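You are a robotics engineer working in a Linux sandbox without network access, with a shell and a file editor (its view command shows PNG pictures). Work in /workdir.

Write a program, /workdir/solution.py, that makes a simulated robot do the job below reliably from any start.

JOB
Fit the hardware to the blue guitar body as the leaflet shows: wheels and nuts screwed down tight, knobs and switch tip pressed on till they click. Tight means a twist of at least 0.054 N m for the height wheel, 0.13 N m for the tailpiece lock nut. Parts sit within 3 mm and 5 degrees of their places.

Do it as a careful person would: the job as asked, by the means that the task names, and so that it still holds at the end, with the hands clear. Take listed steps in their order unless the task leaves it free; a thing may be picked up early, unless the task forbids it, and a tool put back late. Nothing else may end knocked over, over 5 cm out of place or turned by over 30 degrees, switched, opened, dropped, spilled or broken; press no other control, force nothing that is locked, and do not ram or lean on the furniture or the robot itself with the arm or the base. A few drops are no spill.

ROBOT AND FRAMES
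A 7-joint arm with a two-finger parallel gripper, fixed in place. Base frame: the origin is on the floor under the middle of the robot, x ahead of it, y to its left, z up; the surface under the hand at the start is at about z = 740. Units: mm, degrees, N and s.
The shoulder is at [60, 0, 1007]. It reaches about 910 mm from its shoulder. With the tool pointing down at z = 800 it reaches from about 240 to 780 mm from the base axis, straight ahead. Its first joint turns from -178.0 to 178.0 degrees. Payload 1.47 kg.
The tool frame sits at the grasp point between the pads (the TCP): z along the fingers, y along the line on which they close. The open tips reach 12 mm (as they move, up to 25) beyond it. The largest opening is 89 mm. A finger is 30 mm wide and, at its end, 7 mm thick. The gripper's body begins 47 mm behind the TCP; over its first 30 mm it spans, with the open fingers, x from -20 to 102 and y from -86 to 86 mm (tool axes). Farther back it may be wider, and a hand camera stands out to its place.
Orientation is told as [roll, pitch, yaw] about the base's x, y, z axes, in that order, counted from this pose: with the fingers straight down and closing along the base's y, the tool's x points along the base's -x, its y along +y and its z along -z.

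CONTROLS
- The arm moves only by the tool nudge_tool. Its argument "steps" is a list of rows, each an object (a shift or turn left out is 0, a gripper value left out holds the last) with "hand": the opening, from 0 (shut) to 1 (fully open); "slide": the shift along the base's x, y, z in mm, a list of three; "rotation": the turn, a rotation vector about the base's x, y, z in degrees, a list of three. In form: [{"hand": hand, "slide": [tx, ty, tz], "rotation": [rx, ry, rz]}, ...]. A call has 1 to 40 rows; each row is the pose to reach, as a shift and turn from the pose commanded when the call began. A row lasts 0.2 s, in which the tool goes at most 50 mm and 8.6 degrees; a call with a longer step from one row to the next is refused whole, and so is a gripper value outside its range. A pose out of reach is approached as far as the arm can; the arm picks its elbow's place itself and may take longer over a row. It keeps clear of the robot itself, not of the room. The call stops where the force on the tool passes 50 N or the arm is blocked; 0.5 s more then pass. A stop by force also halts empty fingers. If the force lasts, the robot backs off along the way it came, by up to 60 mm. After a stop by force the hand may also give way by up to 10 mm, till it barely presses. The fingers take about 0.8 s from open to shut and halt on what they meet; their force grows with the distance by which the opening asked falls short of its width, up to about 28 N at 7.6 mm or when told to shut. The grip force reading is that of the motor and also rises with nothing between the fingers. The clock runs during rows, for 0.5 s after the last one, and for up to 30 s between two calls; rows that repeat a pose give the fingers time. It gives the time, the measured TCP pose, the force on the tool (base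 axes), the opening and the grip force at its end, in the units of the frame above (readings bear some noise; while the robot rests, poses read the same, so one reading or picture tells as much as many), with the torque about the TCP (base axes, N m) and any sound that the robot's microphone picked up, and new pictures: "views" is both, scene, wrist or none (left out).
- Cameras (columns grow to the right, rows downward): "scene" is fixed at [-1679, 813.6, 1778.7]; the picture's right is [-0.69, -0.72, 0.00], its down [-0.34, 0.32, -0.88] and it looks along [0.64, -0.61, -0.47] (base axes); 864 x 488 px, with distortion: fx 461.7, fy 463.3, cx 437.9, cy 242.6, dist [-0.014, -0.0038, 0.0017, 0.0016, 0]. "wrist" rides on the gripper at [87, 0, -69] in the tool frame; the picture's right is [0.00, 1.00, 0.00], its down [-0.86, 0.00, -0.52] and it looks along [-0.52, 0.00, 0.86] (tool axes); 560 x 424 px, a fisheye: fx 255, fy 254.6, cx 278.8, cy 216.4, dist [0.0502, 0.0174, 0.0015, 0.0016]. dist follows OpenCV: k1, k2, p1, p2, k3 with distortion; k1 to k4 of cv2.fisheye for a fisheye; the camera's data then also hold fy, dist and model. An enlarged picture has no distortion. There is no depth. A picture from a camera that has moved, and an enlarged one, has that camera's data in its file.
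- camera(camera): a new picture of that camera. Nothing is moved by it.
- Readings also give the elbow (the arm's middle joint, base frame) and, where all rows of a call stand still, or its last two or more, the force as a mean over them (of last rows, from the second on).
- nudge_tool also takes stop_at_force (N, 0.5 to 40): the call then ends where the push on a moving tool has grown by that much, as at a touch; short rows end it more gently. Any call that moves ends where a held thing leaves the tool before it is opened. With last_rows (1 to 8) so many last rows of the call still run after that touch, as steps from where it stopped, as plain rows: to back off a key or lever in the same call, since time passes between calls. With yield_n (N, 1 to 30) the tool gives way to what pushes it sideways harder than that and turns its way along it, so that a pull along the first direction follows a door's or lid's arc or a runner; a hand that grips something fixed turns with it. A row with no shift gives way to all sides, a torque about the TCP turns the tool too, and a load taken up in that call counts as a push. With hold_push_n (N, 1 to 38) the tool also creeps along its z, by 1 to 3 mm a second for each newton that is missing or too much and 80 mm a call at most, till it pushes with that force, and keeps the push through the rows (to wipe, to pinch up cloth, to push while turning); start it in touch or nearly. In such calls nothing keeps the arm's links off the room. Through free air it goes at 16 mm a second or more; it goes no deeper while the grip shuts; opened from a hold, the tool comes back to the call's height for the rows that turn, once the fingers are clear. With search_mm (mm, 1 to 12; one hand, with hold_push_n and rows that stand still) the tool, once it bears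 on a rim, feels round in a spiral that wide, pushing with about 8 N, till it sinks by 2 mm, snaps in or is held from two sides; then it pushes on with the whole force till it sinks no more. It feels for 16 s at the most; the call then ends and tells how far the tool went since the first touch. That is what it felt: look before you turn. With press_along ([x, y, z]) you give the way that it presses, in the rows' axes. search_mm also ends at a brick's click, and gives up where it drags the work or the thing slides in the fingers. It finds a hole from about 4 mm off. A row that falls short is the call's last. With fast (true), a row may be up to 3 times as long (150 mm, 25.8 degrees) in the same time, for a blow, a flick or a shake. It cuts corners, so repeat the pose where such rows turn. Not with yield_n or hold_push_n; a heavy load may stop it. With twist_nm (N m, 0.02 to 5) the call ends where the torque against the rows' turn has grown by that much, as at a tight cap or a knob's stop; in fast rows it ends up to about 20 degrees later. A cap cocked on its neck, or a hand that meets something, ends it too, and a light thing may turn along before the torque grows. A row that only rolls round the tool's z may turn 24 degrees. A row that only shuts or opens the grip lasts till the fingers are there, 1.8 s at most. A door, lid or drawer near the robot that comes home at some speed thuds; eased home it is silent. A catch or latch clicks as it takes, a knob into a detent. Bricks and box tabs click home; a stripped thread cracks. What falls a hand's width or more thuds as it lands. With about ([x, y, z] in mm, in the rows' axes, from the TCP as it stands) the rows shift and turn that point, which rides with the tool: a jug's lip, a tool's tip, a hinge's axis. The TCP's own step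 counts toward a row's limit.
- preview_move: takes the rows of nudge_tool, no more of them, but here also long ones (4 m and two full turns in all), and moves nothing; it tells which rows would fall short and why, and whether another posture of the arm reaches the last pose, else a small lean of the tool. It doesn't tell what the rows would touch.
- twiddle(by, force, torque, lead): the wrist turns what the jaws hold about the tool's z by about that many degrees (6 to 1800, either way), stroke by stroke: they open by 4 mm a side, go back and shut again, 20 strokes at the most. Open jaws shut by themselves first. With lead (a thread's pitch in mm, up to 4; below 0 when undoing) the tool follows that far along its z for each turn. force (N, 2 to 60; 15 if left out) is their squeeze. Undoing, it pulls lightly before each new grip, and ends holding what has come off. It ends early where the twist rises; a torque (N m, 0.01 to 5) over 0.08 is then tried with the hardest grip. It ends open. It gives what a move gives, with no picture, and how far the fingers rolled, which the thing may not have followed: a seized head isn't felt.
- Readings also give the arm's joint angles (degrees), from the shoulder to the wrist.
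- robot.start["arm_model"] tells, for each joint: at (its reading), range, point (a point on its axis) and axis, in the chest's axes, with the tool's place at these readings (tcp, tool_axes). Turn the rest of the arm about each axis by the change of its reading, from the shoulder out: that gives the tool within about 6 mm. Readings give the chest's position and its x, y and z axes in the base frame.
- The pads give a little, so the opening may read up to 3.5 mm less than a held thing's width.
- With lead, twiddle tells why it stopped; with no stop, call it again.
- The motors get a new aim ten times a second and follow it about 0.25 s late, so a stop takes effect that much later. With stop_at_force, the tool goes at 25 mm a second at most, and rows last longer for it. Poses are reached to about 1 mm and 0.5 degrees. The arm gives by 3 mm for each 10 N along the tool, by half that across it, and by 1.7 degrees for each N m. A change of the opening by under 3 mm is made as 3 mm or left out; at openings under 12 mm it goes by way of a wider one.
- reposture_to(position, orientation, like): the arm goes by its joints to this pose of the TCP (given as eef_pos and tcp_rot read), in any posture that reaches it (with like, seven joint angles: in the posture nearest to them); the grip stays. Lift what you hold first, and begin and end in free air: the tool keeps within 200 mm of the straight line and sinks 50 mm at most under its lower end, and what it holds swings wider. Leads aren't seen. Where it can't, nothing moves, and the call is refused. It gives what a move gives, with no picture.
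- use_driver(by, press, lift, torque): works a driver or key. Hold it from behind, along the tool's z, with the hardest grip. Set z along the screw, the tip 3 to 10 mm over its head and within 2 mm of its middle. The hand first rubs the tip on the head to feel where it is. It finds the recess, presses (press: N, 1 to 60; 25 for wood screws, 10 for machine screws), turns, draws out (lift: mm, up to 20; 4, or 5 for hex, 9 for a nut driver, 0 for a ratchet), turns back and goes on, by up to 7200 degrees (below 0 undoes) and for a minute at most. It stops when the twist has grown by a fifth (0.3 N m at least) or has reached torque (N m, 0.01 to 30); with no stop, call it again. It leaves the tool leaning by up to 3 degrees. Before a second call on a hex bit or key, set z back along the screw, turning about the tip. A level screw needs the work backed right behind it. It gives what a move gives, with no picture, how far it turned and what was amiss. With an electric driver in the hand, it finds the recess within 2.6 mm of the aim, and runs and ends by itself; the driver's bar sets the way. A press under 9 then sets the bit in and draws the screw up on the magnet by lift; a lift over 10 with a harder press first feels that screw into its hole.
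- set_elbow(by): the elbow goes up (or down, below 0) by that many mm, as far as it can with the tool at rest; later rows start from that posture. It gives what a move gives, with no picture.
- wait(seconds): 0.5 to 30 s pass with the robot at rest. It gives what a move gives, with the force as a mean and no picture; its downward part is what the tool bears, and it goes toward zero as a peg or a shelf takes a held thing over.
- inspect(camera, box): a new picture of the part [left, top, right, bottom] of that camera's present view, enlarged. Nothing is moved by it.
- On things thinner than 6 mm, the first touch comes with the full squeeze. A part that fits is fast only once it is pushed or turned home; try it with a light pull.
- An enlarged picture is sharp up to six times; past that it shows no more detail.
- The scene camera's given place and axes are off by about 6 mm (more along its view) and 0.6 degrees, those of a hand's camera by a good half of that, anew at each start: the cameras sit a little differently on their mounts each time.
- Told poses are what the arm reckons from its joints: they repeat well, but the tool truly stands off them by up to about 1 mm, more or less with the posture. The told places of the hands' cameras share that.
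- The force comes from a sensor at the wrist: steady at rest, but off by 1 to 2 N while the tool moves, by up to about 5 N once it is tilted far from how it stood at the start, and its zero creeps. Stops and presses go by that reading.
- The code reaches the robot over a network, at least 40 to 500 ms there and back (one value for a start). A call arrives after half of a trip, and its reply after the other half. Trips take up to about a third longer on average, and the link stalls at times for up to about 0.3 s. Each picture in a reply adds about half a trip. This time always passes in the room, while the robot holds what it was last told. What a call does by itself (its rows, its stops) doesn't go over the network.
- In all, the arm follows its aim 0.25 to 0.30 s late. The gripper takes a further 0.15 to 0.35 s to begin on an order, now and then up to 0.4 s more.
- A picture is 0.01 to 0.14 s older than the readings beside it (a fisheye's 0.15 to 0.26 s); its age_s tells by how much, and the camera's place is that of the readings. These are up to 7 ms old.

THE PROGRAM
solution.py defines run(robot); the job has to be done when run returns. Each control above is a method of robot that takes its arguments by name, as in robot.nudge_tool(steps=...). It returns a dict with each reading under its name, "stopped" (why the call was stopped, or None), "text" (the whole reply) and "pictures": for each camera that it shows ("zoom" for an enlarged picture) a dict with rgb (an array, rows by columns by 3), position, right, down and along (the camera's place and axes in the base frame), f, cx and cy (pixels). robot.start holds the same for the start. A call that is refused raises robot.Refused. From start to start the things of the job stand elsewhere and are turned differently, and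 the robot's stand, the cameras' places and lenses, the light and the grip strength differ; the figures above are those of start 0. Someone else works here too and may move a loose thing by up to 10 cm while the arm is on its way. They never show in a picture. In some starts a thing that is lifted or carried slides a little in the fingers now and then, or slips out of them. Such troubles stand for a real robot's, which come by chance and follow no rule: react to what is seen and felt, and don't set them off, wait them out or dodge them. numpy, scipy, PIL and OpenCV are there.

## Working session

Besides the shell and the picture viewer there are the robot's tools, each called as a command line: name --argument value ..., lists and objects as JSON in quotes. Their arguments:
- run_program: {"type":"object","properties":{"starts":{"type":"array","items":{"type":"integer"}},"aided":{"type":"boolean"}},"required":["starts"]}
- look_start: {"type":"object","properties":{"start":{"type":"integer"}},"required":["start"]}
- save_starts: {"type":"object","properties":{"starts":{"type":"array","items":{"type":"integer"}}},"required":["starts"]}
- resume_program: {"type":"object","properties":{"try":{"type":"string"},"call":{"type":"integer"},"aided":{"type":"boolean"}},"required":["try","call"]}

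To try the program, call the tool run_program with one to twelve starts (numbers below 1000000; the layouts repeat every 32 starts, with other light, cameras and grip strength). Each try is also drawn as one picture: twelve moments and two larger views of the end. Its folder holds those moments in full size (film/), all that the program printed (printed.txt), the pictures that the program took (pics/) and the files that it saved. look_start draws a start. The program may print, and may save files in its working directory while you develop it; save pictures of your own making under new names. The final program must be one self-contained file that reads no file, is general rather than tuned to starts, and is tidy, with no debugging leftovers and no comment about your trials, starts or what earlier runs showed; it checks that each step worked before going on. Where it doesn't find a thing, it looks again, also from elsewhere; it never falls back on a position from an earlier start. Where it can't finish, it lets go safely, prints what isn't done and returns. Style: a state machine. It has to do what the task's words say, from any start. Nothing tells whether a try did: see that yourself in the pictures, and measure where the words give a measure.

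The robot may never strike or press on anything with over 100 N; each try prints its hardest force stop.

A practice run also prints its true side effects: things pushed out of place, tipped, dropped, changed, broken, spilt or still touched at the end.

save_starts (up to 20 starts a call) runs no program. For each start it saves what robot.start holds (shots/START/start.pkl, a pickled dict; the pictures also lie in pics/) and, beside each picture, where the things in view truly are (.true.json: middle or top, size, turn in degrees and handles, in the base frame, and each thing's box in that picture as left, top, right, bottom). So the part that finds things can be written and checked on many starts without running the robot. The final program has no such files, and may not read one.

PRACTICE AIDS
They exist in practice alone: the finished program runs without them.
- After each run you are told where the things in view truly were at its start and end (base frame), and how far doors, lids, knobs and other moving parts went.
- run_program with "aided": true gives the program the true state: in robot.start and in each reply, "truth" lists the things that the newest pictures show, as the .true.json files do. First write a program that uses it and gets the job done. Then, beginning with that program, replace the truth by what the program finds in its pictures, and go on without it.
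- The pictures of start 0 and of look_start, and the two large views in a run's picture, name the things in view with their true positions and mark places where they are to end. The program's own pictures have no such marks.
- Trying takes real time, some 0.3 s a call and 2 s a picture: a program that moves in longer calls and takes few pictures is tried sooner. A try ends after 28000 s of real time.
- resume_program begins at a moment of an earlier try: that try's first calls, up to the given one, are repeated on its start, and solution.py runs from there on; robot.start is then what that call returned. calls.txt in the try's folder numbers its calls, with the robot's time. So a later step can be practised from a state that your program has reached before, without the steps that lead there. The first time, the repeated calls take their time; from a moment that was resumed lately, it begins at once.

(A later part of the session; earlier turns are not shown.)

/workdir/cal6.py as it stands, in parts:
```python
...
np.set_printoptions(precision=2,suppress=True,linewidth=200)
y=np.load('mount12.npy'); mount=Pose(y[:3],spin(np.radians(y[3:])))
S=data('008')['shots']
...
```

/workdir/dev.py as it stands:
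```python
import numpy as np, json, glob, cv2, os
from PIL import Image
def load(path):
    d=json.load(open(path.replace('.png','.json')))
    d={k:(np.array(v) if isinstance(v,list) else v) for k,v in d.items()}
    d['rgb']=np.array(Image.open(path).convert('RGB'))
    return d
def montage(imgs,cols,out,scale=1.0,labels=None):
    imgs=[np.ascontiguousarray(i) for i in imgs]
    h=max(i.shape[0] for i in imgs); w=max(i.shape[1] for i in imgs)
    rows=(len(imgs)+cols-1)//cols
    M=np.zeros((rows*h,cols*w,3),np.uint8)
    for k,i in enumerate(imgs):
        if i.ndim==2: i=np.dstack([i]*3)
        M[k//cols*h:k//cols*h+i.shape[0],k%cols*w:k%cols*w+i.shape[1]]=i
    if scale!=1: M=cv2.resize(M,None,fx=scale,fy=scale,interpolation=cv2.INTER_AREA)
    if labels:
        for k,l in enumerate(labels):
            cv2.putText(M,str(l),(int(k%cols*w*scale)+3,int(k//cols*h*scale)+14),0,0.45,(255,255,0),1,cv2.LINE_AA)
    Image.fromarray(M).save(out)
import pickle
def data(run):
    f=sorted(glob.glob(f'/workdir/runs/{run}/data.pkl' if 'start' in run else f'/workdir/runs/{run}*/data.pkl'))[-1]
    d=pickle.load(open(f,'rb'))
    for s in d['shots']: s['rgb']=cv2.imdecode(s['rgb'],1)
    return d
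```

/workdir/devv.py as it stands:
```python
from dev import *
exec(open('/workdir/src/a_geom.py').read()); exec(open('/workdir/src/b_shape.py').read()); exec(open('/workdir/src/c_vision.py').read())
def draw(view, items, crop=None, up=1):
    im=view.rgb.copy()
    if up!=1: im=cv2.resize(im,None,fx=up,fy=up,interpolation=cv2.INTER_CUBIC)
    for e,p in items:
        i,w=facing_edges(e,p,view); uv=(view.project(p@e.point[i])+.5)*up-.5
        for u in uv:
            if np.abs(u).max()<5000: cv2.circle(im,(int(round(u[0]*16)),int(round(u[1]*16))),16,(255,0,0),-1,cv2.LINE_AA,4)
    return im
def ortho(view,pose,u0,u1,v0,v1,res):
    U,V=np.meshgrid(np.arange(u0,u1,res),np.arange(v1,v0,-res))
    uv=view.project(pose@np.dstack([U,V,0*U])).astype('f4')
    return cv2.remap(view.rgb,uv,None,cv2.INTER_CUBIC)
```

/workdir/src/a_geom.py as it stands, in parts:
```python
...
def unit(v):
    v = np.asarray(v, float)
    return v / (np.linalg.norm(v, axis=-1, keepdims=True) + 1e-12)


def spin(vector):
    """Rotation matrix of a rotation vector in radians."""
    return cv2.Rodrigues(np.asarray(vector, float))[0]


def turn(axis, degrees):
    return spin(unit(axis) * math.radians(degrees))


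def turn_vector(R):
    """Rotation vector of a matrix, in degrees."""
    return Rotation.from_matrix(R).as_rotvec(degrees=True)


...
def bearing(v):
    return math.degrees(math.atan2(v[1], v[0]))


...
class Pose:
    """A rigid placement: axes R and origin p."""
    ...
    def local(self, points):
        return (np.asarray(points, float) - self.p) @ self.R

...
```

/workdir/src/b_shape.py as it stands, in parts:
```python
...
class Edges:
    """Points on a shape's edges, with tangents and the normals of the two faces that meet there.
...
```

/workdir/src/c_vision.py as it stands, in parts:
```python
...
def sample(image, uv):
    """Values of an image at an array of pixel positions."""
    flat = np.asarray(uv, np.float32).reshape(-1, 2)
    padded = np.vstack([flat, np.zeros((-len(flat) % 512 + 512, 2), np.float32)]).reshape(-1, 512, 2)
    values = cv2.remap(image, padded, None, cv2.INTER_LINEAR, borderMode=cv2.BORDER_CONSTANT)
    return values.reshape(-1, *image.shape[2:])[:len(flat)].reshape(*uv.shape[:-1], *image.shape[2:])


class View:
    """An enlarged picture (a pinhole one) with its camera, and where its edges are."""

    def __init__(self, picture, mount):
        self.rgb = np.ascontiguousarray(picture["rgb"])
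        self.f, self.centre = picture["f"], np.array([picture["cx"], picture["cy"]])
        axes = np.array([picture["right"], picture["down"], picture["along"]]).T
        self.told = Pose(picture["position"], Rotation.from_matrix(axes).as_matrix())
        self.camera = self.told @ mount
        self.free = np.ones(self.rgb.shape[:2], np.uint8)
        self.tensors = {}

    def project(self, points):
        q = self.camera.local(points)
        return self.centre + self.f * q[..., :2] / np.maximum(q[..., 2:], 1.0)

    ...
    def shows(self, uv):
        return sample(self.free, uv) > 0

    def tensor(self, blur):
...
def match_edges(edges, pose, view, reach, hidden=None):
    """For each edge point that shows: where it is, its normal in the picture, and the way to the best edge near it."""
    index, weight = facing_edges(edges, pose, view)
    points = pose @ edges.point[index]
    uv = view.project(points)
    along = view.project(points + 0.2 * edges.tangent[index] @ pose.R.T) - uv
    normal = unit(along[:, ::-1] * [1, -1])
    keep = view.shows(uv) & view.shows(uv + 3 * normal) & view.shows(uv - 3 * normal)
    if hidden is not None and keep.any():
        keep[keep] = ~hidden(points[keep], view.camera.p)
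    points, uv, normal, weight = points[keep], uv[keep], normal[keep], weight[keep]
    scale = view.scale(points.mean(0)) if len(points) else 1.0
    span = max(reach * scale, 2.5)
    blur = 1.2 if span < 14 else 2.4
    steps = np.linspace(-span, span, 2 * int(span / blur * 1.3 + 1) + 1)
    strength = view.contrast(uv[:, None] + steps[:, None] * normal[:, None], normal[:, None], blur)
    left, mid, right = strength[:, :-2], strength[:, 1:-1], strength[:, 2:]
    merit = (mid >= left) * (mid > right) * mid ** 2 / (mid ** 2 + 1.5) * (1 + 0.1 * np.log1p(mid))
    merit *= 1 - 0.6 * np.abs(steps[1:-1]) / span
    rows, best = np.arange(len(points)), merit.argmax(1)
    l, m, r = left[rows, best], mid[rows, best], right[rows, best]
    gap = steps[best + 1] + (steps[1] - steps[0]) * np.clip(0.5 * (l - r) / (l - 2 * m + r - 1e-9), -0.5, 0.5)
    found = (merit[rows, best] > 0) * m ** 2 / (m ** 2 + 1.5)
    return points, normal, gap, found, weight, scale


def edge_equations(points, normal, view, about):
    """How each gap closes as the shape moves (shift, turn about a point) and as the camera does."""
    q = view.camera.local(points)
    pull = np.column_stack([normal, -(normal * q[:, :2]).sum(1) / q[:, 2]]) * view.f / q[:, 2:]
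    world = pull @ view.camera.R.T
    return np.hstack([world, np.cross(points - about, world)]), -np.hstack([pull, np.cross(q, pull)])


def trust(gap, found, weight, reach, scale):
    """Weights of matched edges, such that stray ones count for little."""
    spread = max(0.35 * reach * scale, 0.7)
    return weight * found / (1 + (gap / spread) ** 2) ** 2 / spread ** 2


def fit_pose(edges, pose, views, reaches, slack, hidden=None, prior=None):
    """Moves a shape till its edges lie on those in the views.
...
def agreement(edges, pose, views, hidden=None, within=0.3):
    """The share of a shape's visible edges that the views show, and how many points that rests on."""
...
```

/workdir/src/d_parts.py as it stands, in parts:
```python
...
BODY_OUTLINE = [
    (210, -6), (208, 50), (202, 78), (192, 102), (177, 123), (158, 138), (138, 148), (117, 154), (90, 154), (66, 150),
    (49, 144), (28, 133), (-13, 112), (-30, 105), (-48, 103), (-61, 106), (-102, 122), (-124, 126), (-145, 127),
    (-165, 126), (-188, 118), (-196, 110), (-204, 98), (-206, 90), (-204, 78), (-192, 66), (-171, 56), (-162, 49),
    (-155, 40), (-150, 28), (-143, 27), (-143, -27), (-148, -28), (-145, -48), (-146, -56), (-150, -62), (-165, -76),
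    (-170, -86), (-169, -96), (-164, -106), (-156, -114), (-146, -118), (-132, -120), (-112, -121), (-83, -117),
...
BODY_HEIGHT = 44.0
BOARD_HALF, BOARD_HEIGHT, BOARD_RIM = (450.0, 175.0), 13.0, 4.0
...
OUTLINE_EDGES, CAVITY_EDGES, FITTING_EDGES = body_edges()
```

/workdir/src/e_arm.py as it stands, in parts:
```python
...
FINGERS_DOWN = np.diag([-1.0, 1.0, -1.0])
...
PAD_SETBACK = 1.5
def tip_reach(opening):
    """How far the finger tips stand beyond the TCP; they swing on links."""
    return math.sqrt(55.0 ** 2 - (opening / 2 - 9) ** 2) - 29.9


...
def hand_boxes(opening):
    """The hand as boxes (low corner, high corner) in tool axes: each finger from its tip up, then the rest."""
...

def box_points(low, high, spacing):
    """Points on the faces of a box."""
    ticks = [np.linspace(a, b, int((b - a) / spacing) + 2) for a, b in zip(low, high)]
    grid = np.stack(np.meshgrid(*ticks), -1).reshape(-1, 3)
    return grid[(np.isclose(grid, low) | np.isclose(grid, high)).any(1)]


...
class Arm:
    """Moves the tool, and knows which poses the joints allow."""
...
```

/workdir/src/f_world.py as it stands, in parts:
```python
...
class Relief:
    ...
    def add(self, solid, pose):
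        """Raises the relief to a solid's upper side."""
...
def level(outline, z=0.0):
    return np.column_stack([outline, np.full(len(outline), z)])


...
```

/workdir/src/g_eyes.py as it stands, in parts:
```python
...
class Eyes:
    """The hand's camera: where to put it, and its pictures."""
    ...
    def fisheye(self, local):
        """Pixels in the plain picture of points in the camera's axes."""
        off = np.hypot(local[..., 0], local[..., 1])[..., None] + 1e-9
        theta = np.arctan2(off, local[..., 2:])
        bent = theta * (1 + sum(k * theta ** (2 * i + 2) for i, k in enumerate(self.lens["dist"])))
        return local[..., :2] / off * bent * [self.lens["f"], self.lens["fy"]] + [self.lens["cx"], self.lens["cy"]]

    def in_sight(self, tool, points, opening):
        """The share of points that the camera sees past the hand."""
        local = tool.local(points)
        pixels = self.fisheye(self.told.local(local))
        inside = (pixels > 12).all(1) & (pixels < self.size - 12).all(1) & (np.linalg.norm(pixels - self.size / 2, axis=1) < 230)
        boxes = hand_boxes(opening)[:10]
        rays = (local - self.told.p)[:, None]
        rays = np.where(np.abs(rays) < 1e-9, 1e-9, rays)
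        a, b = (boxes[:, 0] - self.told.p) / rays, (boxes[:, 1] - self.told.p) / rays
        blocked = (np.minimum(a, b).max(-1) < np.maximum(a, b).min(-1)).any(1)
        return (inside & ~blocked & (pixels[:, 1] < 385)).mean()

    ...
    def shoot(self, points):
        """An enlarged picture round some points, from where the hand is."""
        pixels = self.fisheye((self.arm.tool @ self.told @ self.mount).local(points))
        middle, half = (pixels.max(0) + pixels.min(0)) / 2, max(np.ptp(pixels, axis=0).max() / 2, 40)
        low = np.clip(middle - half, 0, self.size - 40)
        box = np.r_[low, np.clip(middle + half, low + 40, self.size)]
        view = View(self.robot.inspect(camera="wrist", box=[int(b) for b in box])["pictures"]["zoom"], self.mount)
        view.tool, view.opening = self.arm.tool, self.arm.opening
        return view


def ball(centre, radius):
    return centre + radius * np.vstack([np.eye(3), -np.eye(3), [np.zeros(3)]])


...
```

```bash
cd /workdir
python3 -c "
from dev import *
import pickle
ims=[];
for i in range(16):
    s=pickle.load(open(f'shots/{i}/start.pkl','rb'))
    print(i,s['eef_pos'],s['tcp_rot'],s['joint angles'],s['chest position'])
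    ims.append(s['pictures']['wrist']['rgb'])
montage(ims,4,'/tmp/a.png',0.8,list(range(16)))
print(s.keys()); print(s['text'][:1500])
"
```

```text
0 [432.2, 313.6, 1031.1] [0.0, 0.0, 0.0] [38.3, 1.5, 1.8, 104.6, 0.0, 74.0, -139.8] [0.1, -0.0, 1006.9]
1 [383.8, 36.3, 1071.1] [0.0, 0.0, 0.0] [79.5, -52.7, -45.0, 124.7, -34.5, 96.8, -136.3] [0.0, -0.1, 1007.0]
2 [185.6, 433.2, 1084.6] [0.0, 0.0, 0.0] [72.9, -5.3, 0.9, 103.5, 0.1, 81.8, -106.2] [0.0, -0.0, 1007.2]
3 [375.8, 141.9, 1116.3] [0.0, -0.1, 0.2] [69.5, -30.9, -32.0, 115.7, -15.9, 91.2, -139.2] [-0.1, 0.1, 1006.9]
4 [363.0, 144.9, 1080.4] [-0.1, 0.1, -0.1] [56.8, -30.6, -23.1, 124.0, -11.6, 84.8, -142.2] [0.0, -0.1, 1006.8]
5 [346.6, 106.0, 1115.7] [0.0, 0.0, -0.1] [69.8, -40.9, -30.9, 120.9, -19.7, 95.3, -136.4] [0.1, 0.0, 1007.1]
6 [405.8, 222.7, 1032.2] [0.0, 0.0, 0.0] [46.9, -13.4, -12.7, 119.9, -3.1, 73.2, -144.6] [-0.1, 0.1, 1006.9]
7 [102.4, 441.9, 1045.9] [0.0, 0.0, 0.0] [83.5, -6.9, 1.0, 111.5, 0.1, 75.4, -95.6] [-0.0, 0.1, 1006.9]
8 [229.7, 407.1, 1034.3] [0.1, 0.0, -0.2] [66.5, -7.3, 0.8, 113.9, 0.2, 73.4, -112.6] [0.1, 0.1, 1007.0]
9 [341.8, 283.3, 1110.4] [0.0, 0.0, 0.0] [45.3, -14.7, -0.2, 108.6, 0.0, 86.0, -134.9] [0.0, 0.0, 1007.1]
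10 [381.4, 88.2, 1091.4] [0.0, 0.1, 0.1] [64.9, -36.4, -34.5, 121.9, -19.5, 89.5, -143.9] [-0.1, 0.0, 1006.8]
11 [370.5, 125.8, 1112.7] [0.0, 0.0, 0.0] [69.6, -34.2, -32.6, 117.7, -17.6, 92.0, -138.9] [-0.1, 0.1, 1007.0]
12 [412.0, -302.4, 1086.5] [0.0, 0.0, 0.1] [-21.7, -2.9, -18.5, 100.5, -0.9, 82.3, 140.0] [-0.1, 0.0, 1006.8]
13 [469.1, -56.9, 1019.3] [0.1, 0.0, -0.1] [77.1, -43.2, -64.2, 118.7, -38.2, 84.8, -155.3] [-0.1, -0.0, 1007.1]
14 [428.9, -165.6, 1104.8] [-0.1, -0.1, 0.2] [-40.6, -14.6, 14.0, 109.0, 3.5, 85.0, 152.5] [0.1, -0.1, 1007.0]
15 [133.7, 466.4, 1087.8] [0.0, 0.0, 0.0] [80.3, -1.2, 0.7, 98.4, 0.0, 82.7, -99.0] [-0.0, 0.1, 1007.0]
dict_keys(['stopped', 'text', 'time', 'eef_pos', 'tcp_rot', 'contact_force', 'wrist_torque', 'gripper_width', 'finger_force', 'joint angles', 'elbow', 'chest position', 'chest axes', 'pictures', 'arm_model'])
time: 0.0
eef_pos: [133.7, 466.4, 1087.8]
tcp_rot: [0.0, 0.0, 0.0]
contact_force: [0.0, 0.0, 0.0]
wrist_torque: [0.0, 0.0, 0.0]
gripper_width: 88.8
finger_force: 0.0
joint angles: [80.3, -1.2, 0.7, 98.4, 0.0, 82.7, -99.0]
elbow: [66.9, 46.0, 1300.9]
chest position: [-0.0, 0.1, 1007.0]
chest axes: [[1.0, 0.0, 0.0], [0.0, 1.0, 0.0], [0.0, 0.0, 1.0]]
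```

View /tmp/a.png

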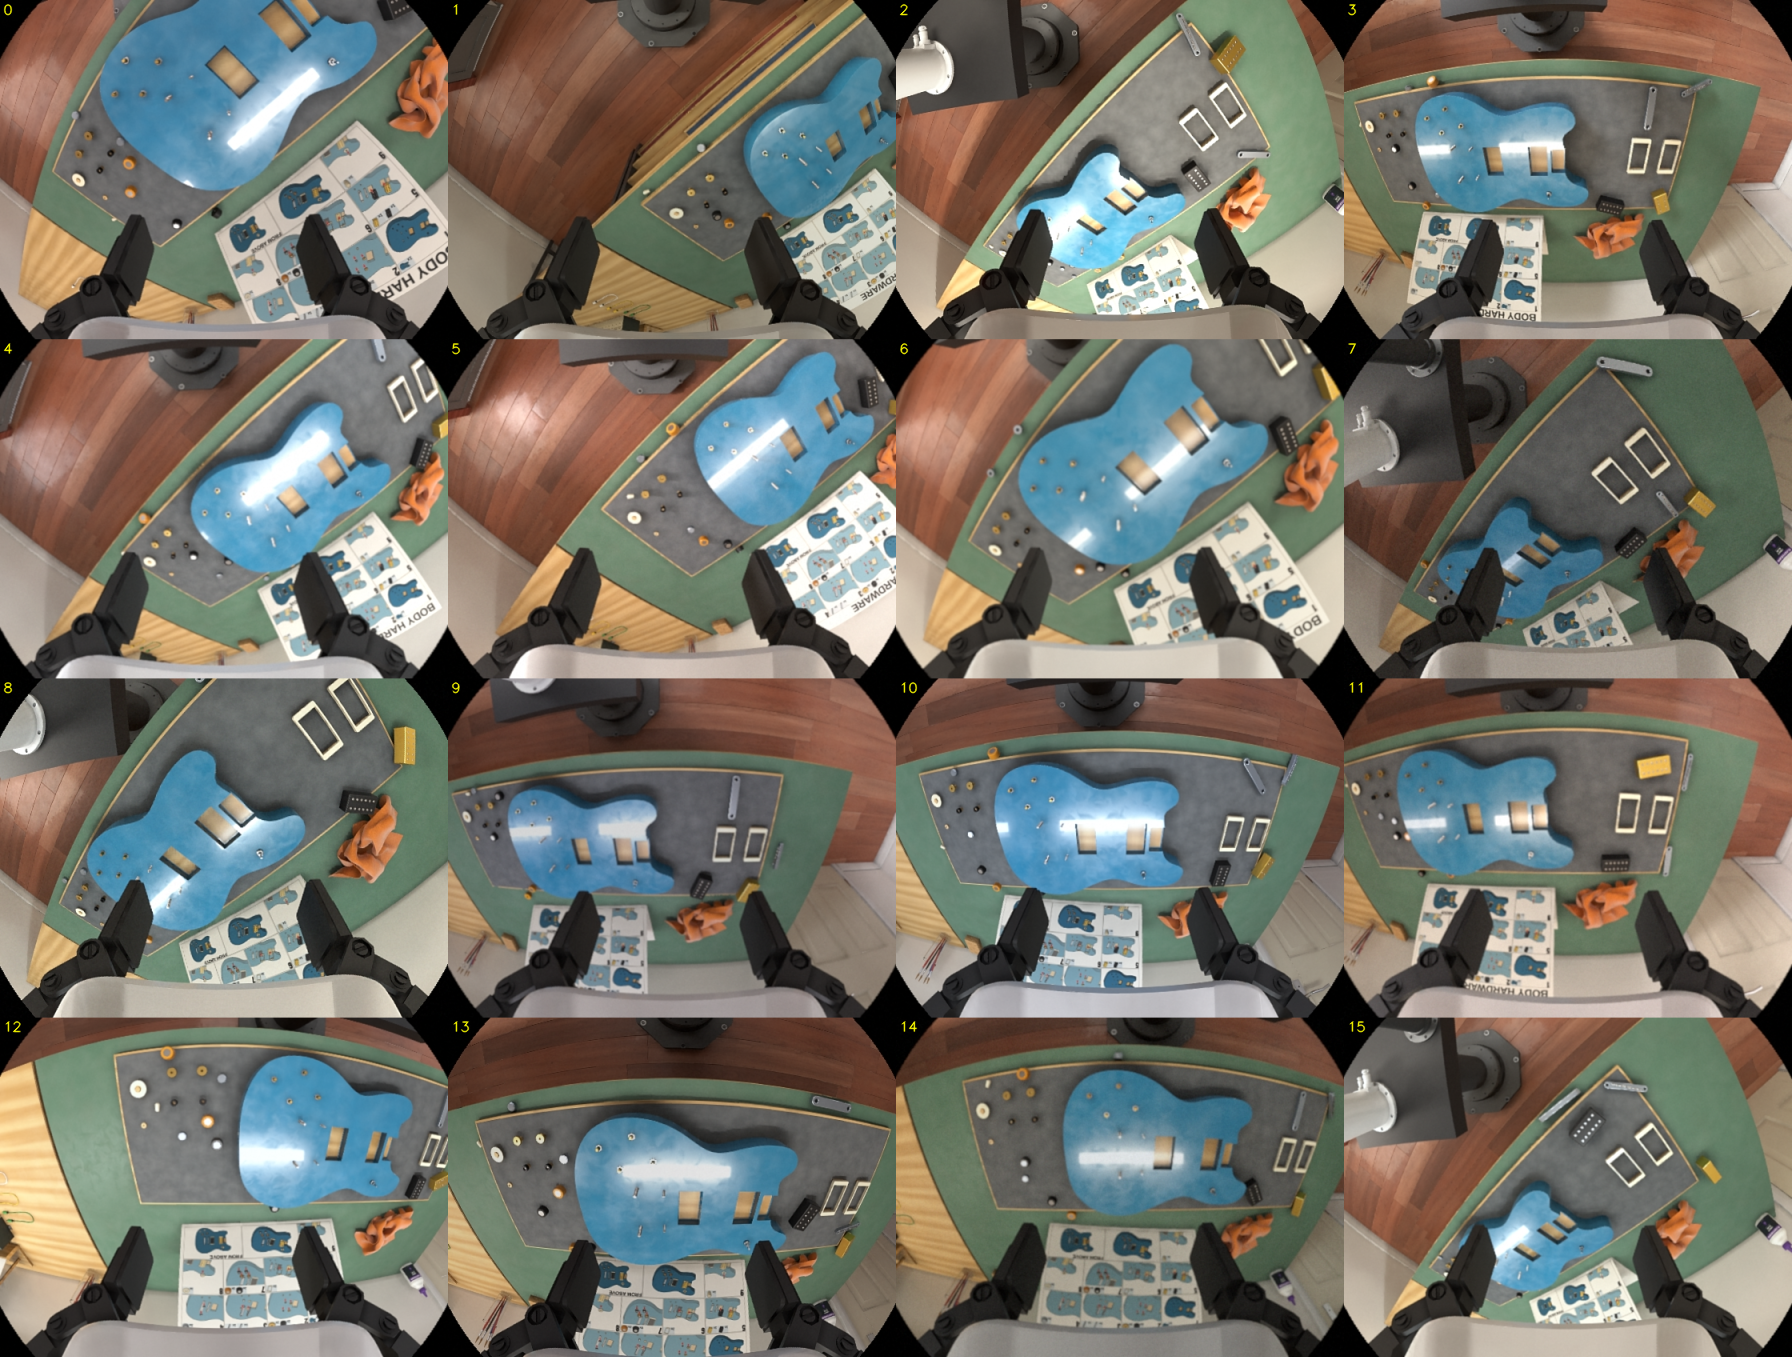

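```bash
cd /workdir && cat > src/h_body.py <<'EOF'
# ---------------------------------------------------------------- finding the body and truing the camera

ROUGH_BENCH = 740.0


def rough_body(rgb, project):
    """The body's pose to a few millimetres from its blue, and how well it matched (1 at best)."""
    step, low, z = 5.0, np.array([-500.0, -1000.0]), ROUGH_BENCH + BOARD_HEIGHT + BODY_HEIGHT
    cells = np.dstack(np.meshgrid(np.arange(320), np.arange(400)))
    colour = sample(rgb.astype(np.float32), project(np.dstack([cells * step + low, np.full(cells.shape[:2], z)])))
    blue = (colour[..., 2] - colour[..., 0]) / (colour[..., 2] + colour[..., 0] + 20) > 0.15
    unknown = (colour.max(-1) < 45) | (colour.min(-1) > 190)
    evidence = np.where(blue, 1, np.where(unknown, 0, -1)).astype(np.float32)
    best = (-1.0, None)
    for yaw in range(0, 360, 3):
        inside = np.zeros((105, 105), np.uint8)
        outline = level(BODY_OUTLINE) @ turn(Z, yaw).T
        cv2.fillPoly(inside, [np.rint((outline[:, :2] / step + 52) * 16).astype(np.int32)], 1, shift=4)
        template = 2.0 * inside - cv2.dilate(inside, np.ones((9, 9), np.uint8))
        _, score, _, at = cv2.minMaxLoc(cv2.matchTemplate(evidence, template.astype(np.float32), cv2.TM_CCORR))
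        if score / np.abs(template).sum() > best[0]:
            best = (score / np.abs(template).sum(), Pose([*(np.add(at, 52) * step + low), z], turn(Z, yaw)))
    return best[1], best[0]


def calibrate(body, mount, views, reaches):
    """Fits the body's pose and the camera's error on its mount together."""
    edges = CAVITY_EDGES + FITTING_EDGES
    for reach in reaches:
        stiffness = 8 / np.r_[[20] * 3, np.radians([0.05, 0.05, 5]), [4] * 3, np.radians([0.5] * 3)] ** 2
        off = np.r_[np.zeros(3), np.cross(body.axis, Z), -mount.p, -np.radians(turn_vector(mount.R))]
        H, g = np.diag(stiffness), stiffness * off
        for view in views:
            view.camera = view.told @ mount
            points, normal, gap, found, weight, scale = match_edges(edges, body, view, reach, view.behind_hand)
            J = np.hstack(edge_equations(points, normal, view, body.p))
            w = trust(gap, found, weight, reach, scale)
            H += J.T @ (J * w[:, None])
            g += J.T @ (w * gap)
        step = np.linalg.solve(H, g)
        body = Pose(body.p + step[:3], spin(step[3:6]) @ body.R)
        mount = mount @ Pose(step[6:9], spin(step[9:]))
    for view in views:
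        view.camera = view.told @ mount
    return body, mount


EOF
cat > devs.py <<'EOF'
# dev: load all sources
from dev import *
import glob as _g, time
for _f in sorted(_g.glob('/workdir/src/[a-y]_*.py')): exec(compile(open(_f).read(),_f,'exec'))
exec(open('/workdir/devv.py').read().split('\n',2)[2])
exec(open('/workdir/devrun.py').read().split('def save')[1].split('\n',1)[1])
np.set_printoptions(precision=2,suppress=True,linewidth=200)
LAY=json.load(open('/workdir/layouts.json'))
class FakeRobot:
    def __init__(s,n): s.start=pickle.load(open(f'/workdir/shots/{n}/start.pkl','rb'))
def tool_of(s): return Pose(s['eef'],Rotation.from_euler('xyz',s['rpy'],degrees=True).as_matrix()@FINGERS_DOWN)
EOF
cat > /tmp/t.py <<'EOF'
from devs import *
for n in range(16):
    r=FakeRobot(n); arm=Arm(r); eyes=Eyes(r,arm); t=time.time()
    cam=arm.tool@eyes.told
    b,s=rough_body(r.start['pictures']['wrist']['rgb'],lambda P:eyes.fisheye(cam.local(P)))
    print(n,b.p,round(bearing(b.R[:,0])),round(s,2),LAY[str(n)]['board'],round(time.time()-t,1), eyes.told.p)
EOF
PYTHONPATH=. python3 /tmp/t.py
```

```text
Traceback (most recent call last):
  File "/tmp/t.py", line 1, in <module>
    from devs import *
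  File "/workdir/devs.py", line 2, in <module>
    from dev import *
  File "/workdir/dev.py", line 1, in <module>
    import numpy as np, json, glob, cv2, os
ModuleNotFoundError: No module named 'cv2'
```

```bash
cd /workdir && echo $PYTHONPATH; cat > py <<'EOF'
#!/bin/bash
# run a dev script with /workdir on the path
PYTHONPATH=$PYTHONPATH:/workdir exec python3 "$@"
EOF
chmod +x py; ./py /tmp/t.py
```

```text
0 [355. 335. 797.] -45 0.62 [353.86796564403573, 332.5533905932738, -45.0] 0.2 [ 86.    1.  -68.6]
1 [425. 405. 797.] -45 0.73 [424.86796564403573, 403.5533905932738, -45.0] 0.1 [ 87.4  -0.5 -68.5]
2 [450. 370. 797.] -45 0.55 [460.0, 368.0, -45.0] 0.1 [ 87.2  -0.5 -68.7]
3 [490. -10. 797.] -90 0.64 [485.9999999999999, -15.0, -90.0] 0.1 [ 86.08  -0.6  -68.55]
4 [455. 295. 797.] -45 0.69 [459.86796564403573, 297.5533905932738, -45.0] 0.1 [ 87.32   0.03 -69.05]
5 [320. 365. 797.] -45 0.75 [318.86796564403573, 368.5533905932738, -45.0] 0.1 [ 86.8   -1.05 -68.8 ]
6 [425. 260. 797.] -45 0.66 [424.86796564403573, 262.5533905932738, -45.0] 0.1 [ 86.7  -0.6 -68.9]
7 [370. 315. 797.] -45 0.56 [390.0, 298.0, -45.0] 0.1 [ 86.5  -0.9 -68.4]
8 [345. 335. 797.] -45 0.67 [353.86796564403573, 332.5533905932738, -45.0] 0.1 [ 86.5    0.82 -68.9 ]
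9 [480.  90. 797.] -90 0.64 [485.9999999999999, 85.0, -90.0] 0.1 [ 87.1  -0.4 -68.6]
10 [480.  35. 797.] -90 0.78 [485.9999999999999, 35.0, -90.0] 0.1 [ 87.12  -0.45 -68.55]
11 [430. -60. 797.] -90 0.65 [435.9999999999999, -65.0, -90.0] 0.1 [ 86.9   0.5 -69.2]
12 [430. -70. 797.] -90 0.77 [435.9999999999999, -65.0, -90.0] 0.1 [ 87.4   -0.65 -68.5 ]
13 [595. -15. 797.] -90 0.61 [585.9999999999999, -15.0, -90.0] 0.1 [ 85.7    0.27 -68.5 ]
14 [480. -65. 797.] -90 0.61 [485.9999999999999, -65.0, -90.0] 0.1 [ 86.18  -0.22 -68.55]
15 [430. 380. 797.] -45 0.52 [459.86796564403573, 368.5533905932738, -45.0] 0.1 [ 87.2  -0.4 -68.5]
```

```bash
cd /workdir && python3 - <<'EOF'
import re
p='src/c_vision.py'; s=open(p).read()
s=s.replace('''    def __init__(self, picture, mount):
        self.rgb''','''    def __init__(self, picture, mount, tool, opening):
        self.tool, self.opening = tool, opening
        self.rgb''')
s=s.replace('''        self.free = np.ones(self.rgb.shape[:2], np.uint8)
''','')
s=s.replace('''        return sample(self.free, uv) > 0
''','''        return ((uv > 3) & (uv < np.subtract(self.rgb.shape[1::-1], 4))).all(-1)

    def behind_hand(self, points):
        return behind_hand(self.tool.local(points), self.tool.local(self.camera.p), self.opening)
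''')
s=s.replace('''    keep = view.shows(uv) & view.shows(uv + 3 * normal) & view.shows(uv - 3 * normal)
    if hidden is not None and keep.any():
        keep[keep] = ~hidden(points[keep], view.camera.p)
''','''    keep = view.shows(uv)
    if hidden is not None and keep.any():
        keep[keep] = ~hidden(points[keep], view)
''')
open(p,'w').write(s)
p='src/e_arm.py'; s=open(p).read()
s=s.replace('''def box_points(''','''def behind_hand(points, eye, opening):
    """Which points (tool axes) the fingers or the palm hide from an eye."""
    boxes = np.vstack([hand_boxes(opening)[:10], [((-20, -48, -77), (20, 48, -47))]])
    rays = (points - eye)[..., None, :]
    rays = np.where(np.abs(rays) < 1e-9, 1e-9, rays)
    a, b = (boxes[:, 0] - eye) / rays, (boxes[:, 1] - eye) / rays
    enter, leave = np.minimum(a, b).max(-1), np.maximum(a, b).min(-1)
    return ((enter < leave) & (enter < 1) & (leave > 0)).any(-1)


def finger_edges(opening):
    """The outline of the finger ends that the hand's camera sees, in tool axes."""
    tip, rows = tip_reach(opening), []
    for side in (1, -1):
        inner, outer, Ys = opening / 2, opening / 2 + 7, side * Y
        lines = [((16, inner + 2.5, tip), (16, outer - 0.5, tip), X, Z), ((16, outer, tip - 9), (16, outer, tip - 1), X, Ys),
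                 ((-15, inner, tip - 30), (-15, inner, tip - 3), -Ys, -X),
                 ((-14, inner, tip - PAD_SETBACK), (10, inner, tip - PAD_SETBACK), -Ys, Z)]
        for start, end, face1, face2 in lines:
            start, end = np.multiply([start, end], (1, side, 1))
            rows += [[*at, *unit(end - start), *face1, *face2, 0] for at in np.linspace(start, end, 10)]
    return Edges(rows)


def box_points(''')
open(p,'w').write(s)
p='src/g_eyes.py'; s=open(p).read()
a=s.index("        boxes = hand_boxes(opening)[:10]"); b=s.index("        return (inside & ~blocked")
s=s[:a]+s[b:]
s=s.replace("(inside & ~blocked & (pixels[:, 1] < 385))","(inside & ~behind_hand(local, self.told.p, opening))")
a=s.index("        view = View(self.robot.inspect"); b=s.index("def ball")
s=s[:a]+'''        picture = self.robot.inspect(camera="wrist", box=[int(b) for b in box])["pictures"]["zoom"]
        return View(picture, self.mount, self.arm.tool, self.arm.opening)


'''+s[b:]
open(p,'w').write(s)
p='src/h_body.py'; s=open(p).read()
s=s.replace("reach, view.behind_hand)","reach, by_hand)")
s=s.replace('''def calibrate(''','''def by_hand(points, view):
    return view.behind_hand(points)


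def calibrate(''')
open(p,'w').write(s)
EOF
cat >> devs.py <<'EOF'
def V(s,mount=None): return View(s,mount or Pose(),tool_of(s),s['width'])
EOF
cat > /tmp/t.py <<'EOF'
from devs import *
d=data('012'); S=d['shots']
v=V([s for s in S if s['tag']=='body'][0])
b,s=rough_body(v.rgb,v.project); print(b.p,s)
b=fit_pose(OUTLINE_EDGES+CAVITY_EDGES,b,[v],[10,10,6,6,3,3],[20,20,1,.05,.05,5],by_hand); print(b.p,bearing(b.R[:,0]))
views=[V(s) for s in S if s['tag']=='cal']
m=Pose()
for reaches in ([6,6,6],[4,4,3,3],[2,2,1,1],[.6,.6,.6]):
    b,m=calibrate(b,m,views,reaches); print(b.p,turn_vector(b.R),m.p,turn_vector(m.R),[round(agreement(CAVITY_EDGES+FITTING_EDGES,b,[v],by_hand)[0],2) for v in views])
fv=[V(s,m) for s in S if s['tag']=='fingers']
for v in fv:
    p=fit_pose(finger_edges(v.opening),v.tool,[v],[2,1,1,.5,.5],[3,3,3,.01,.01,.01]); print(v.opening,v.tool.local(p.p))
montage([draw(v,[(CAVITY_EDGES+FITTING_EDGES,b)]) for v in views]+[draw(v,[(finger_edges(v.opening),v.tool)]) for v in fv],4,'/tmp/a.png',0.9)
EOF
./py /tmp/t.py
```

```text
[425. 265. 797.] 0.7170200788140364
[425.35 263.17 795.63] -44.950524288675645
[424.43 262.39 793.05] [  0.    -0.   -45.05] [-0.72 -2.22 -1.34] [-0.21  0.08  0.06] [np.float64(0.55), np.float64(0.66), np.float64(0.56), np.float64(0.56), np.float64(0.64), np.float64(0.66)]
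[424.34 262.34 792.19] [  0.    -0.   -45.07] [-0.85 -2.35 -1.26] [-0.14  0.1   0.08] [np.float64(0.7), np.float64(0.67), np.float64(0.67), np.float64(0.64), np.float64(0.67), np.float64(0.7)]
[424.35 262.38 791.83] [  0.    -0.01 -45.07] [-0.91 -2.58 -0.98] [-0.15  0.11  0.08] [np.float64(0.71), np.float64(0.67), np.float64(0.66), np.float64(0.64), np.float64(0.68), np.float64(0.7)]
[424.35 262.4  791.77] [  0.    -0.01 -45.07] [-0.9  -2.57 -0.93] [-0.15  0.11  0.08] [np.float64(0.72), np.float64(0.67), np.float64(0.65), np.float64(0.64), np.float64(0.68), np.float64(0.7)]
88.9 [-0.02 -0.01  1.98]
19.9 [ 0.16 -0.23  1.59]
```

View /tmp/a.png

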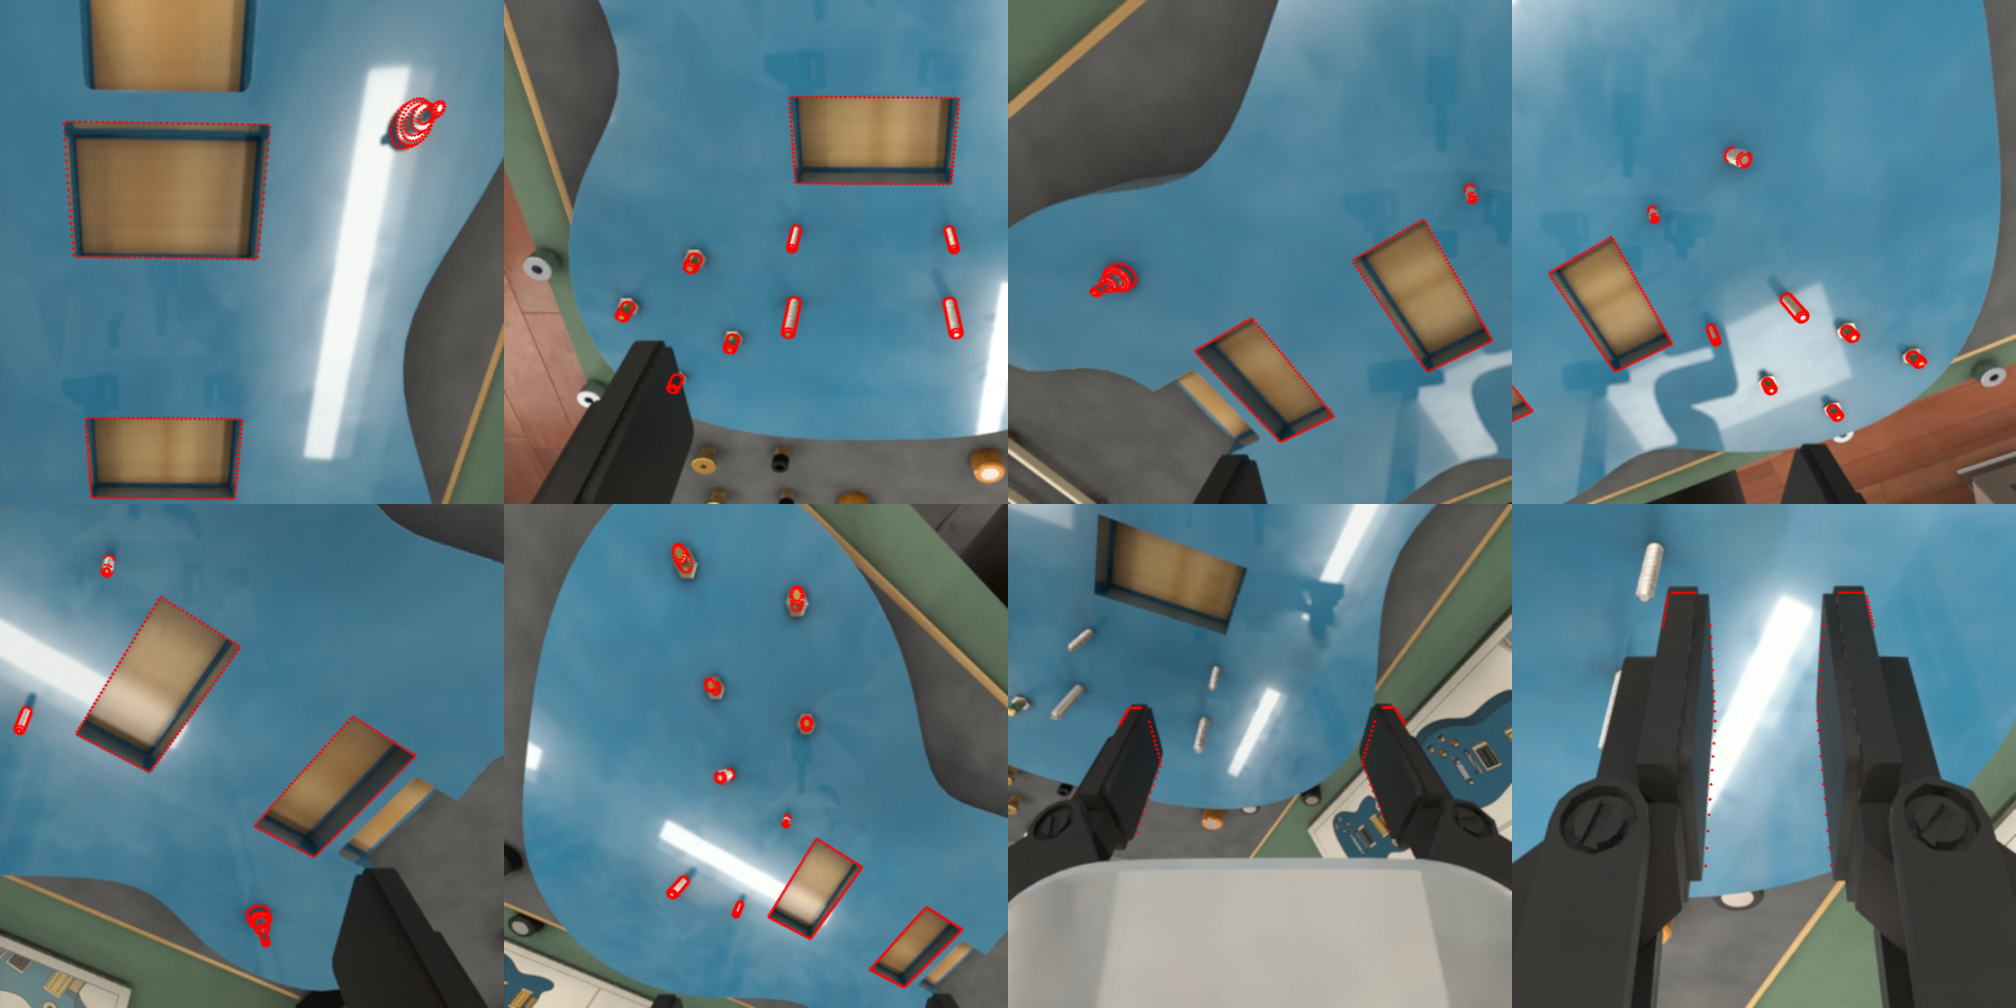

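```bash
cd /workdir && cat > /tmp/t.py <<'EOF'
from devs import *
def cal2(body,mount,k,views,reaches,fingers=(),free_f=True):
    edges = CAVITY_EDGES + FITTING_EDGES
    for reach in reaches:
        stiffness = 8 / np.r_[[20] * 3, np.radians([0.05, 0.05, 5]), [4] * 3, np.radians([0.5] * 3),0.03 if free_f else 1e-6] ** 2
        off = np.r_[np.zeros(3), np.cross(body.axis, Z), -mount.p, -np.radians(turn_vector(mount.R)),1-k]
        H, g = np.diag(stiffness), stiffness * off
        for view in views:
            view.camera = view.told @ mount
            if not hasattr(view,'f0'): view.f0=view.f
            view.f=view.f0*k
            for e,p,hid,on in [(edges,body,by_hand,1)]+([(finger_edges(view.opening),view.tool,None,0)] if view in fingers else []):
                points, normal, gap, found, weight, scale = match_edges(e, p, view, reach, hid)
                a,b=edge_equations(points, normal, view, body.p)
                J = np.column_stack([a*on,b,(normal*(view.project(points)-view.centre)).sum(1)])
                w = trust(gap, found, weight, reach, scale)
                H += J.T @ (J * w[:, None]); g += J.T @ (w * gap)
        step = np.linalg.solve(H, g)
        body = Pose(body.p + step[:3], spin(step[3:6]) @ body.R)
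        mount = mount @ Pose(step[6:9], spin(step[9:12])); k*=1+step[12]
    return body, mount,k
d=data('012'); S=d['shots']
for free in (0,1):
  for fing in (0,1):
    b=Pose([424.35,262.4,794],turn(Z,-45.05)); m=Pose([-.9,-2,-1]); k=1
    views=[V(s) for s in S if s['tag'] in('cal','body','fingers')]
    b,m,k=cal2(b,m,k,views,[4,4,3,3,2,2,1,1,1,.6,.6,.6,.6],views[-2:] if fing else (),free)
    print(b.p,turn_vector(b.R),m.p,turn_vector(m.R),round(k,4),np.array([agreement(CAVITY_EDGES+FITTING_EDGES,b,[v],by_hand)[0] for v in views]))
    for v in views[-2:]:
        p=fit_pose(finger_edges(v.opening),v.tool,[v],[2,1,1,.5,.5],[3,3,3,.01,.01,.01]); print('   ',v.opening,v.tool.local(p.p))
print({k:v for k,v in S[0].items() if k!='rgb'})
EOF
./py /tmp/t.py; grep -n "fx\|f\"" runs/012_start6/pics/000_wrist.json | cut -c1-400; python3 - <<'EOF'
import pickle
for i in range(16):
    p=pickle.load(open(f'/workdir/shots/{i}/start.pkl','rb'))['pictures']['wrist']
    print(i,p['f'],p['fy'],p['cx'],p['cy'],p['dist'])
EOF
```

```text
[424.33 262.37 795.48] [ -0.    -0.01 -45.  ] [-1.01 -0.74 -4.09] [-0.17  0.15  0.01] 1.0 [0.51 0.72 0.7  0.64 0.63 0.69 0.71 0.72 0.75]
    88.9 [-0.31 -0.29  1.19]
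    19.9 [ 0.07 -0.25 -1.76]
[424.36 262.42 793.77] [ -0.    -0.01 -45.06] [-0.81 -1.66 -2.66] [-0.18  0.1   0.05] 1.0 [0.42 0.73 0.69 0.63 0.63 0.68 0.71 0.72 0.71]
    88.9 [-0.32 -0.19  0.45]
    19.9 [ 0.16 -0.16 -0.29]
[424.34 262.37 795.55] [ -0.    -0.01 -45.03] [-1.01 -0.62 -3.81] [-0.14  0.15  0.03] 0.9983 [0.51 0.71 0.7  0.65 0.64 0.69 0.71 0.73 0.74]
    88.9 [-0.44 -0.3   1.21]
    19.9 [-0.04 -0.26 -1.74]
[424.36 262.42 793.76] [ -0.    -0.01 -45.07] [-0.82 -1.62 -2.46] [-0.16  0.1   0.07] 0.999 [0.42 0.72 0.68 0.64 0.63 0.68 0.71 0.72 0.71]
    88.9 [-0.39 -0.21  0.52]
    19.9 [ 0.1  -0.17 -0.23]
{'position': array([ 319.1,  222.1, 1101.1]), 'right': array([0., 1., 0.]), 'down': array([ 0.86, -0.  ,  0.52]), 'along': array([ 0.52,  0.  , -0.86]), 'f': 255.0, 'cx': 278.8, 'cy': 216.4, 'fy': 254.6, 'dist': array([0.05, 0.02, 0.  , 0.  ]), 'model': 'fisheye', 'age_s': 0.254, 'tag': '', 'cam': 'wrist', 'call': 0, 'eef': [405.8, 222.7, 1032.2], 'rpy': [0.0, 0.0, 0.0], 'width': 88.9}
1:{"position": [319.1, 222.1, 1101.1], "right": [0.0007, 1.0, 0.0011], "down": [0.8556, -0.0012, 0.5176], "along": [0.5176, 0.0007, -0.8556], "f": 255.0, "cx": 278.8, "cy": 216.4, "fy": 254.6, "dist": [0.0502, 0.0174, 0.0015, 0.0016], "model": "fisheye", "age_s": 0.254}
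0 255.0 254.6 278.8 216.4 [0.0502 0.0174 0.0015 0.0016]
1 255.0 254.6 278.8 216.4 [0.0502 0.0174 0.0015 0.0016]
2 255.0 254.6 278.8 216.4 [0.0502 0.0174 0.0015 0.0016]
3 255.0 254.6 278.8 216.4 [0.0502 0.0174 0.0015 0.0016]
4 255.0 254.6 278.8 216.4 [0.0502 0.0174 0.0015 0.0016]
5 255.0 254.6 278.8 216.4 [0.0502 0.0174 0.0015 0.0016]
6 255.0 254.6 278.8 216.4 [0.0502 0.0174 0.0015 0.0016]
7 255.0 254.6 278.8 216.4 [0.0502 0.0174 0.0015 0.0016]
8 255.0 254.6 278.8 216.4 [0.0502 0.0174 0.0015 0.0016]
9 255.0 254.6 278.8 216.4 [0.0502 0.0174 0.0015 0.0016]
10 255.0 254.6 278.8 216.4 [0.0502 0.0174 0.0015 0.0016]
11 255.0 254.6 278.8 216.4 [0.0502 0.0174 0.0015 0.0016]
12 255.0 254.6 278.8 216.4 [0.0502 0.0174 0.0015 0.0016]
13 255.0 254.6 278.8 216.4 [0.0502 0.0174 0.0015 0.0016]
14 255.0 254.6 278.8 216.4 [0.0502 0.0174 0.0015 0.0016]
15 255.0 254.6 278.8 216.4 [0.0502 0.0174 0.0015 0.0016]
```

```bash
cd /workdir && cat > /tmp/t2.py <<'EOF'
exec(open('/tmp/t.py').read().split("d=data")[0].replace('[20] * 3','[20,20,ZS]').replace('np.r_[np.zeros(3),','np.r_[0,0,797-body.p[2],'))
d=data('012'); S=d['shots']
ZS=0.01
b=Pose([424.35,262.4,797],turn(Z,-45.05)); m=Pose([-.9,0,-5]); k=1
views=[V(s) for s in S if s['tag'] in('cal','body','fingers')]
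b,m,k=cal2(b,m,k,views,[4,4,3,3,2,2,1,1,1,.6,.6,.6,.6],(),0)
print(b.p,turn_vector(b.R),m.p,turn_vector(m.R),round(k,4),np.array([agreement(CAVITY_EDGES+FITTING_EDGES,b,[v],by_hand)[0] for v in views]))
ims=[]
for v in views[-2:]:
    p=fit_pose(finger_edges(v.opening),v.tool,[v],[2,1,1,.5,.5],[3,3,3,.01,.01,.01]); print('   ',v.opening,v.tool.local(p.p))
    ims.append(draw(v,[(finger_edges(v.opening),v.tool)],up=1.6))
for v in views:
    p=fit_pose(CAVITY_EDGES+FITTING_EDGES,b,[v],[2,1,1,.5,.5],[3,3,3,.01,.01,.01],by_hand); print(v.camera.p-b.p,p.p-b.p)
d=data('011'); x=np.load('mount12.npy'); print(x); m=Pose(x[:3],spin(np.radians(x[3:])) if np.abs(x[3:]).max()>.05 else spin(x[3:]))
for s in d['shots']:
    if s['tag']=='fingers':
        v=V(s,m); p=fit_pose(finger_edges(v.opening),v.tool,[v],[2,1,1,.5,.5],[3,3,3,.01,.01,.01]); print('   ',v.opening,v.tool.local(p.p))
        if v.opening>80 or 15<v.opening<20: ims.append(draw(v,[(finger_edges(v.opening),v.tool)],up=1.6))
montage(ims,2,'/tmp/a.png',1)
EOF
./py /tmp/t2.py
```

```text
[424.31 262.35 797.  ] [ -0.    -0.01 -44.96] [-1.04  0.03 -5.39] [-0.17  0.17 -0.03] 1.0 [0.56 0.72 0.71 0.64 0.64 0.68 0.71 0.72 0.71]
    88.9 [-0.11 -0.33 -0.4 ]
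    19.9 [ 0.27 -0.24 -2.11]
[ 21.59  20.42 361.18] [-0.28  0.09 -0.09]
[-49.84  46.63 219.03] [-0.04  0.04 -0.15]
[-49.84  46.62 219.13] [-0.07  0.08  0.13]
[100.06  10.18 219.64] [-0.03 -0.3   0.02]
[100.06  10.18 219.64] [-0.19 -0.32 -0.53]
[  -6.18 -101.6   219.52] [ 0.1   0.15 -0.  ]
[  -6.18 -101.6   219.52] [ 0.17  0.02 -0.2 ]
[-10.47  50.68 139.53] [-0.02 -0.16 -0.11]
[-10.47  50.68 139.53] [-0.01  0.12  0.55]
[ 0.69 -0.5  -2.83 -0.32 -0.13  0.17]
    88.7 [ 0.03 -0.39 -0.07]
    70.9 [-0.12 -0.41  0.05]
    52.8 [ 0.33 -0.43 -0.27]
    35.9 [-0.15 -0.4  -0.12]
    18.1 [-0.67 -0.42  0.46]
    8.0 [-0.42 -0.4  -0.17]
    0.0 [-1.21  0.52 -1.39]
```

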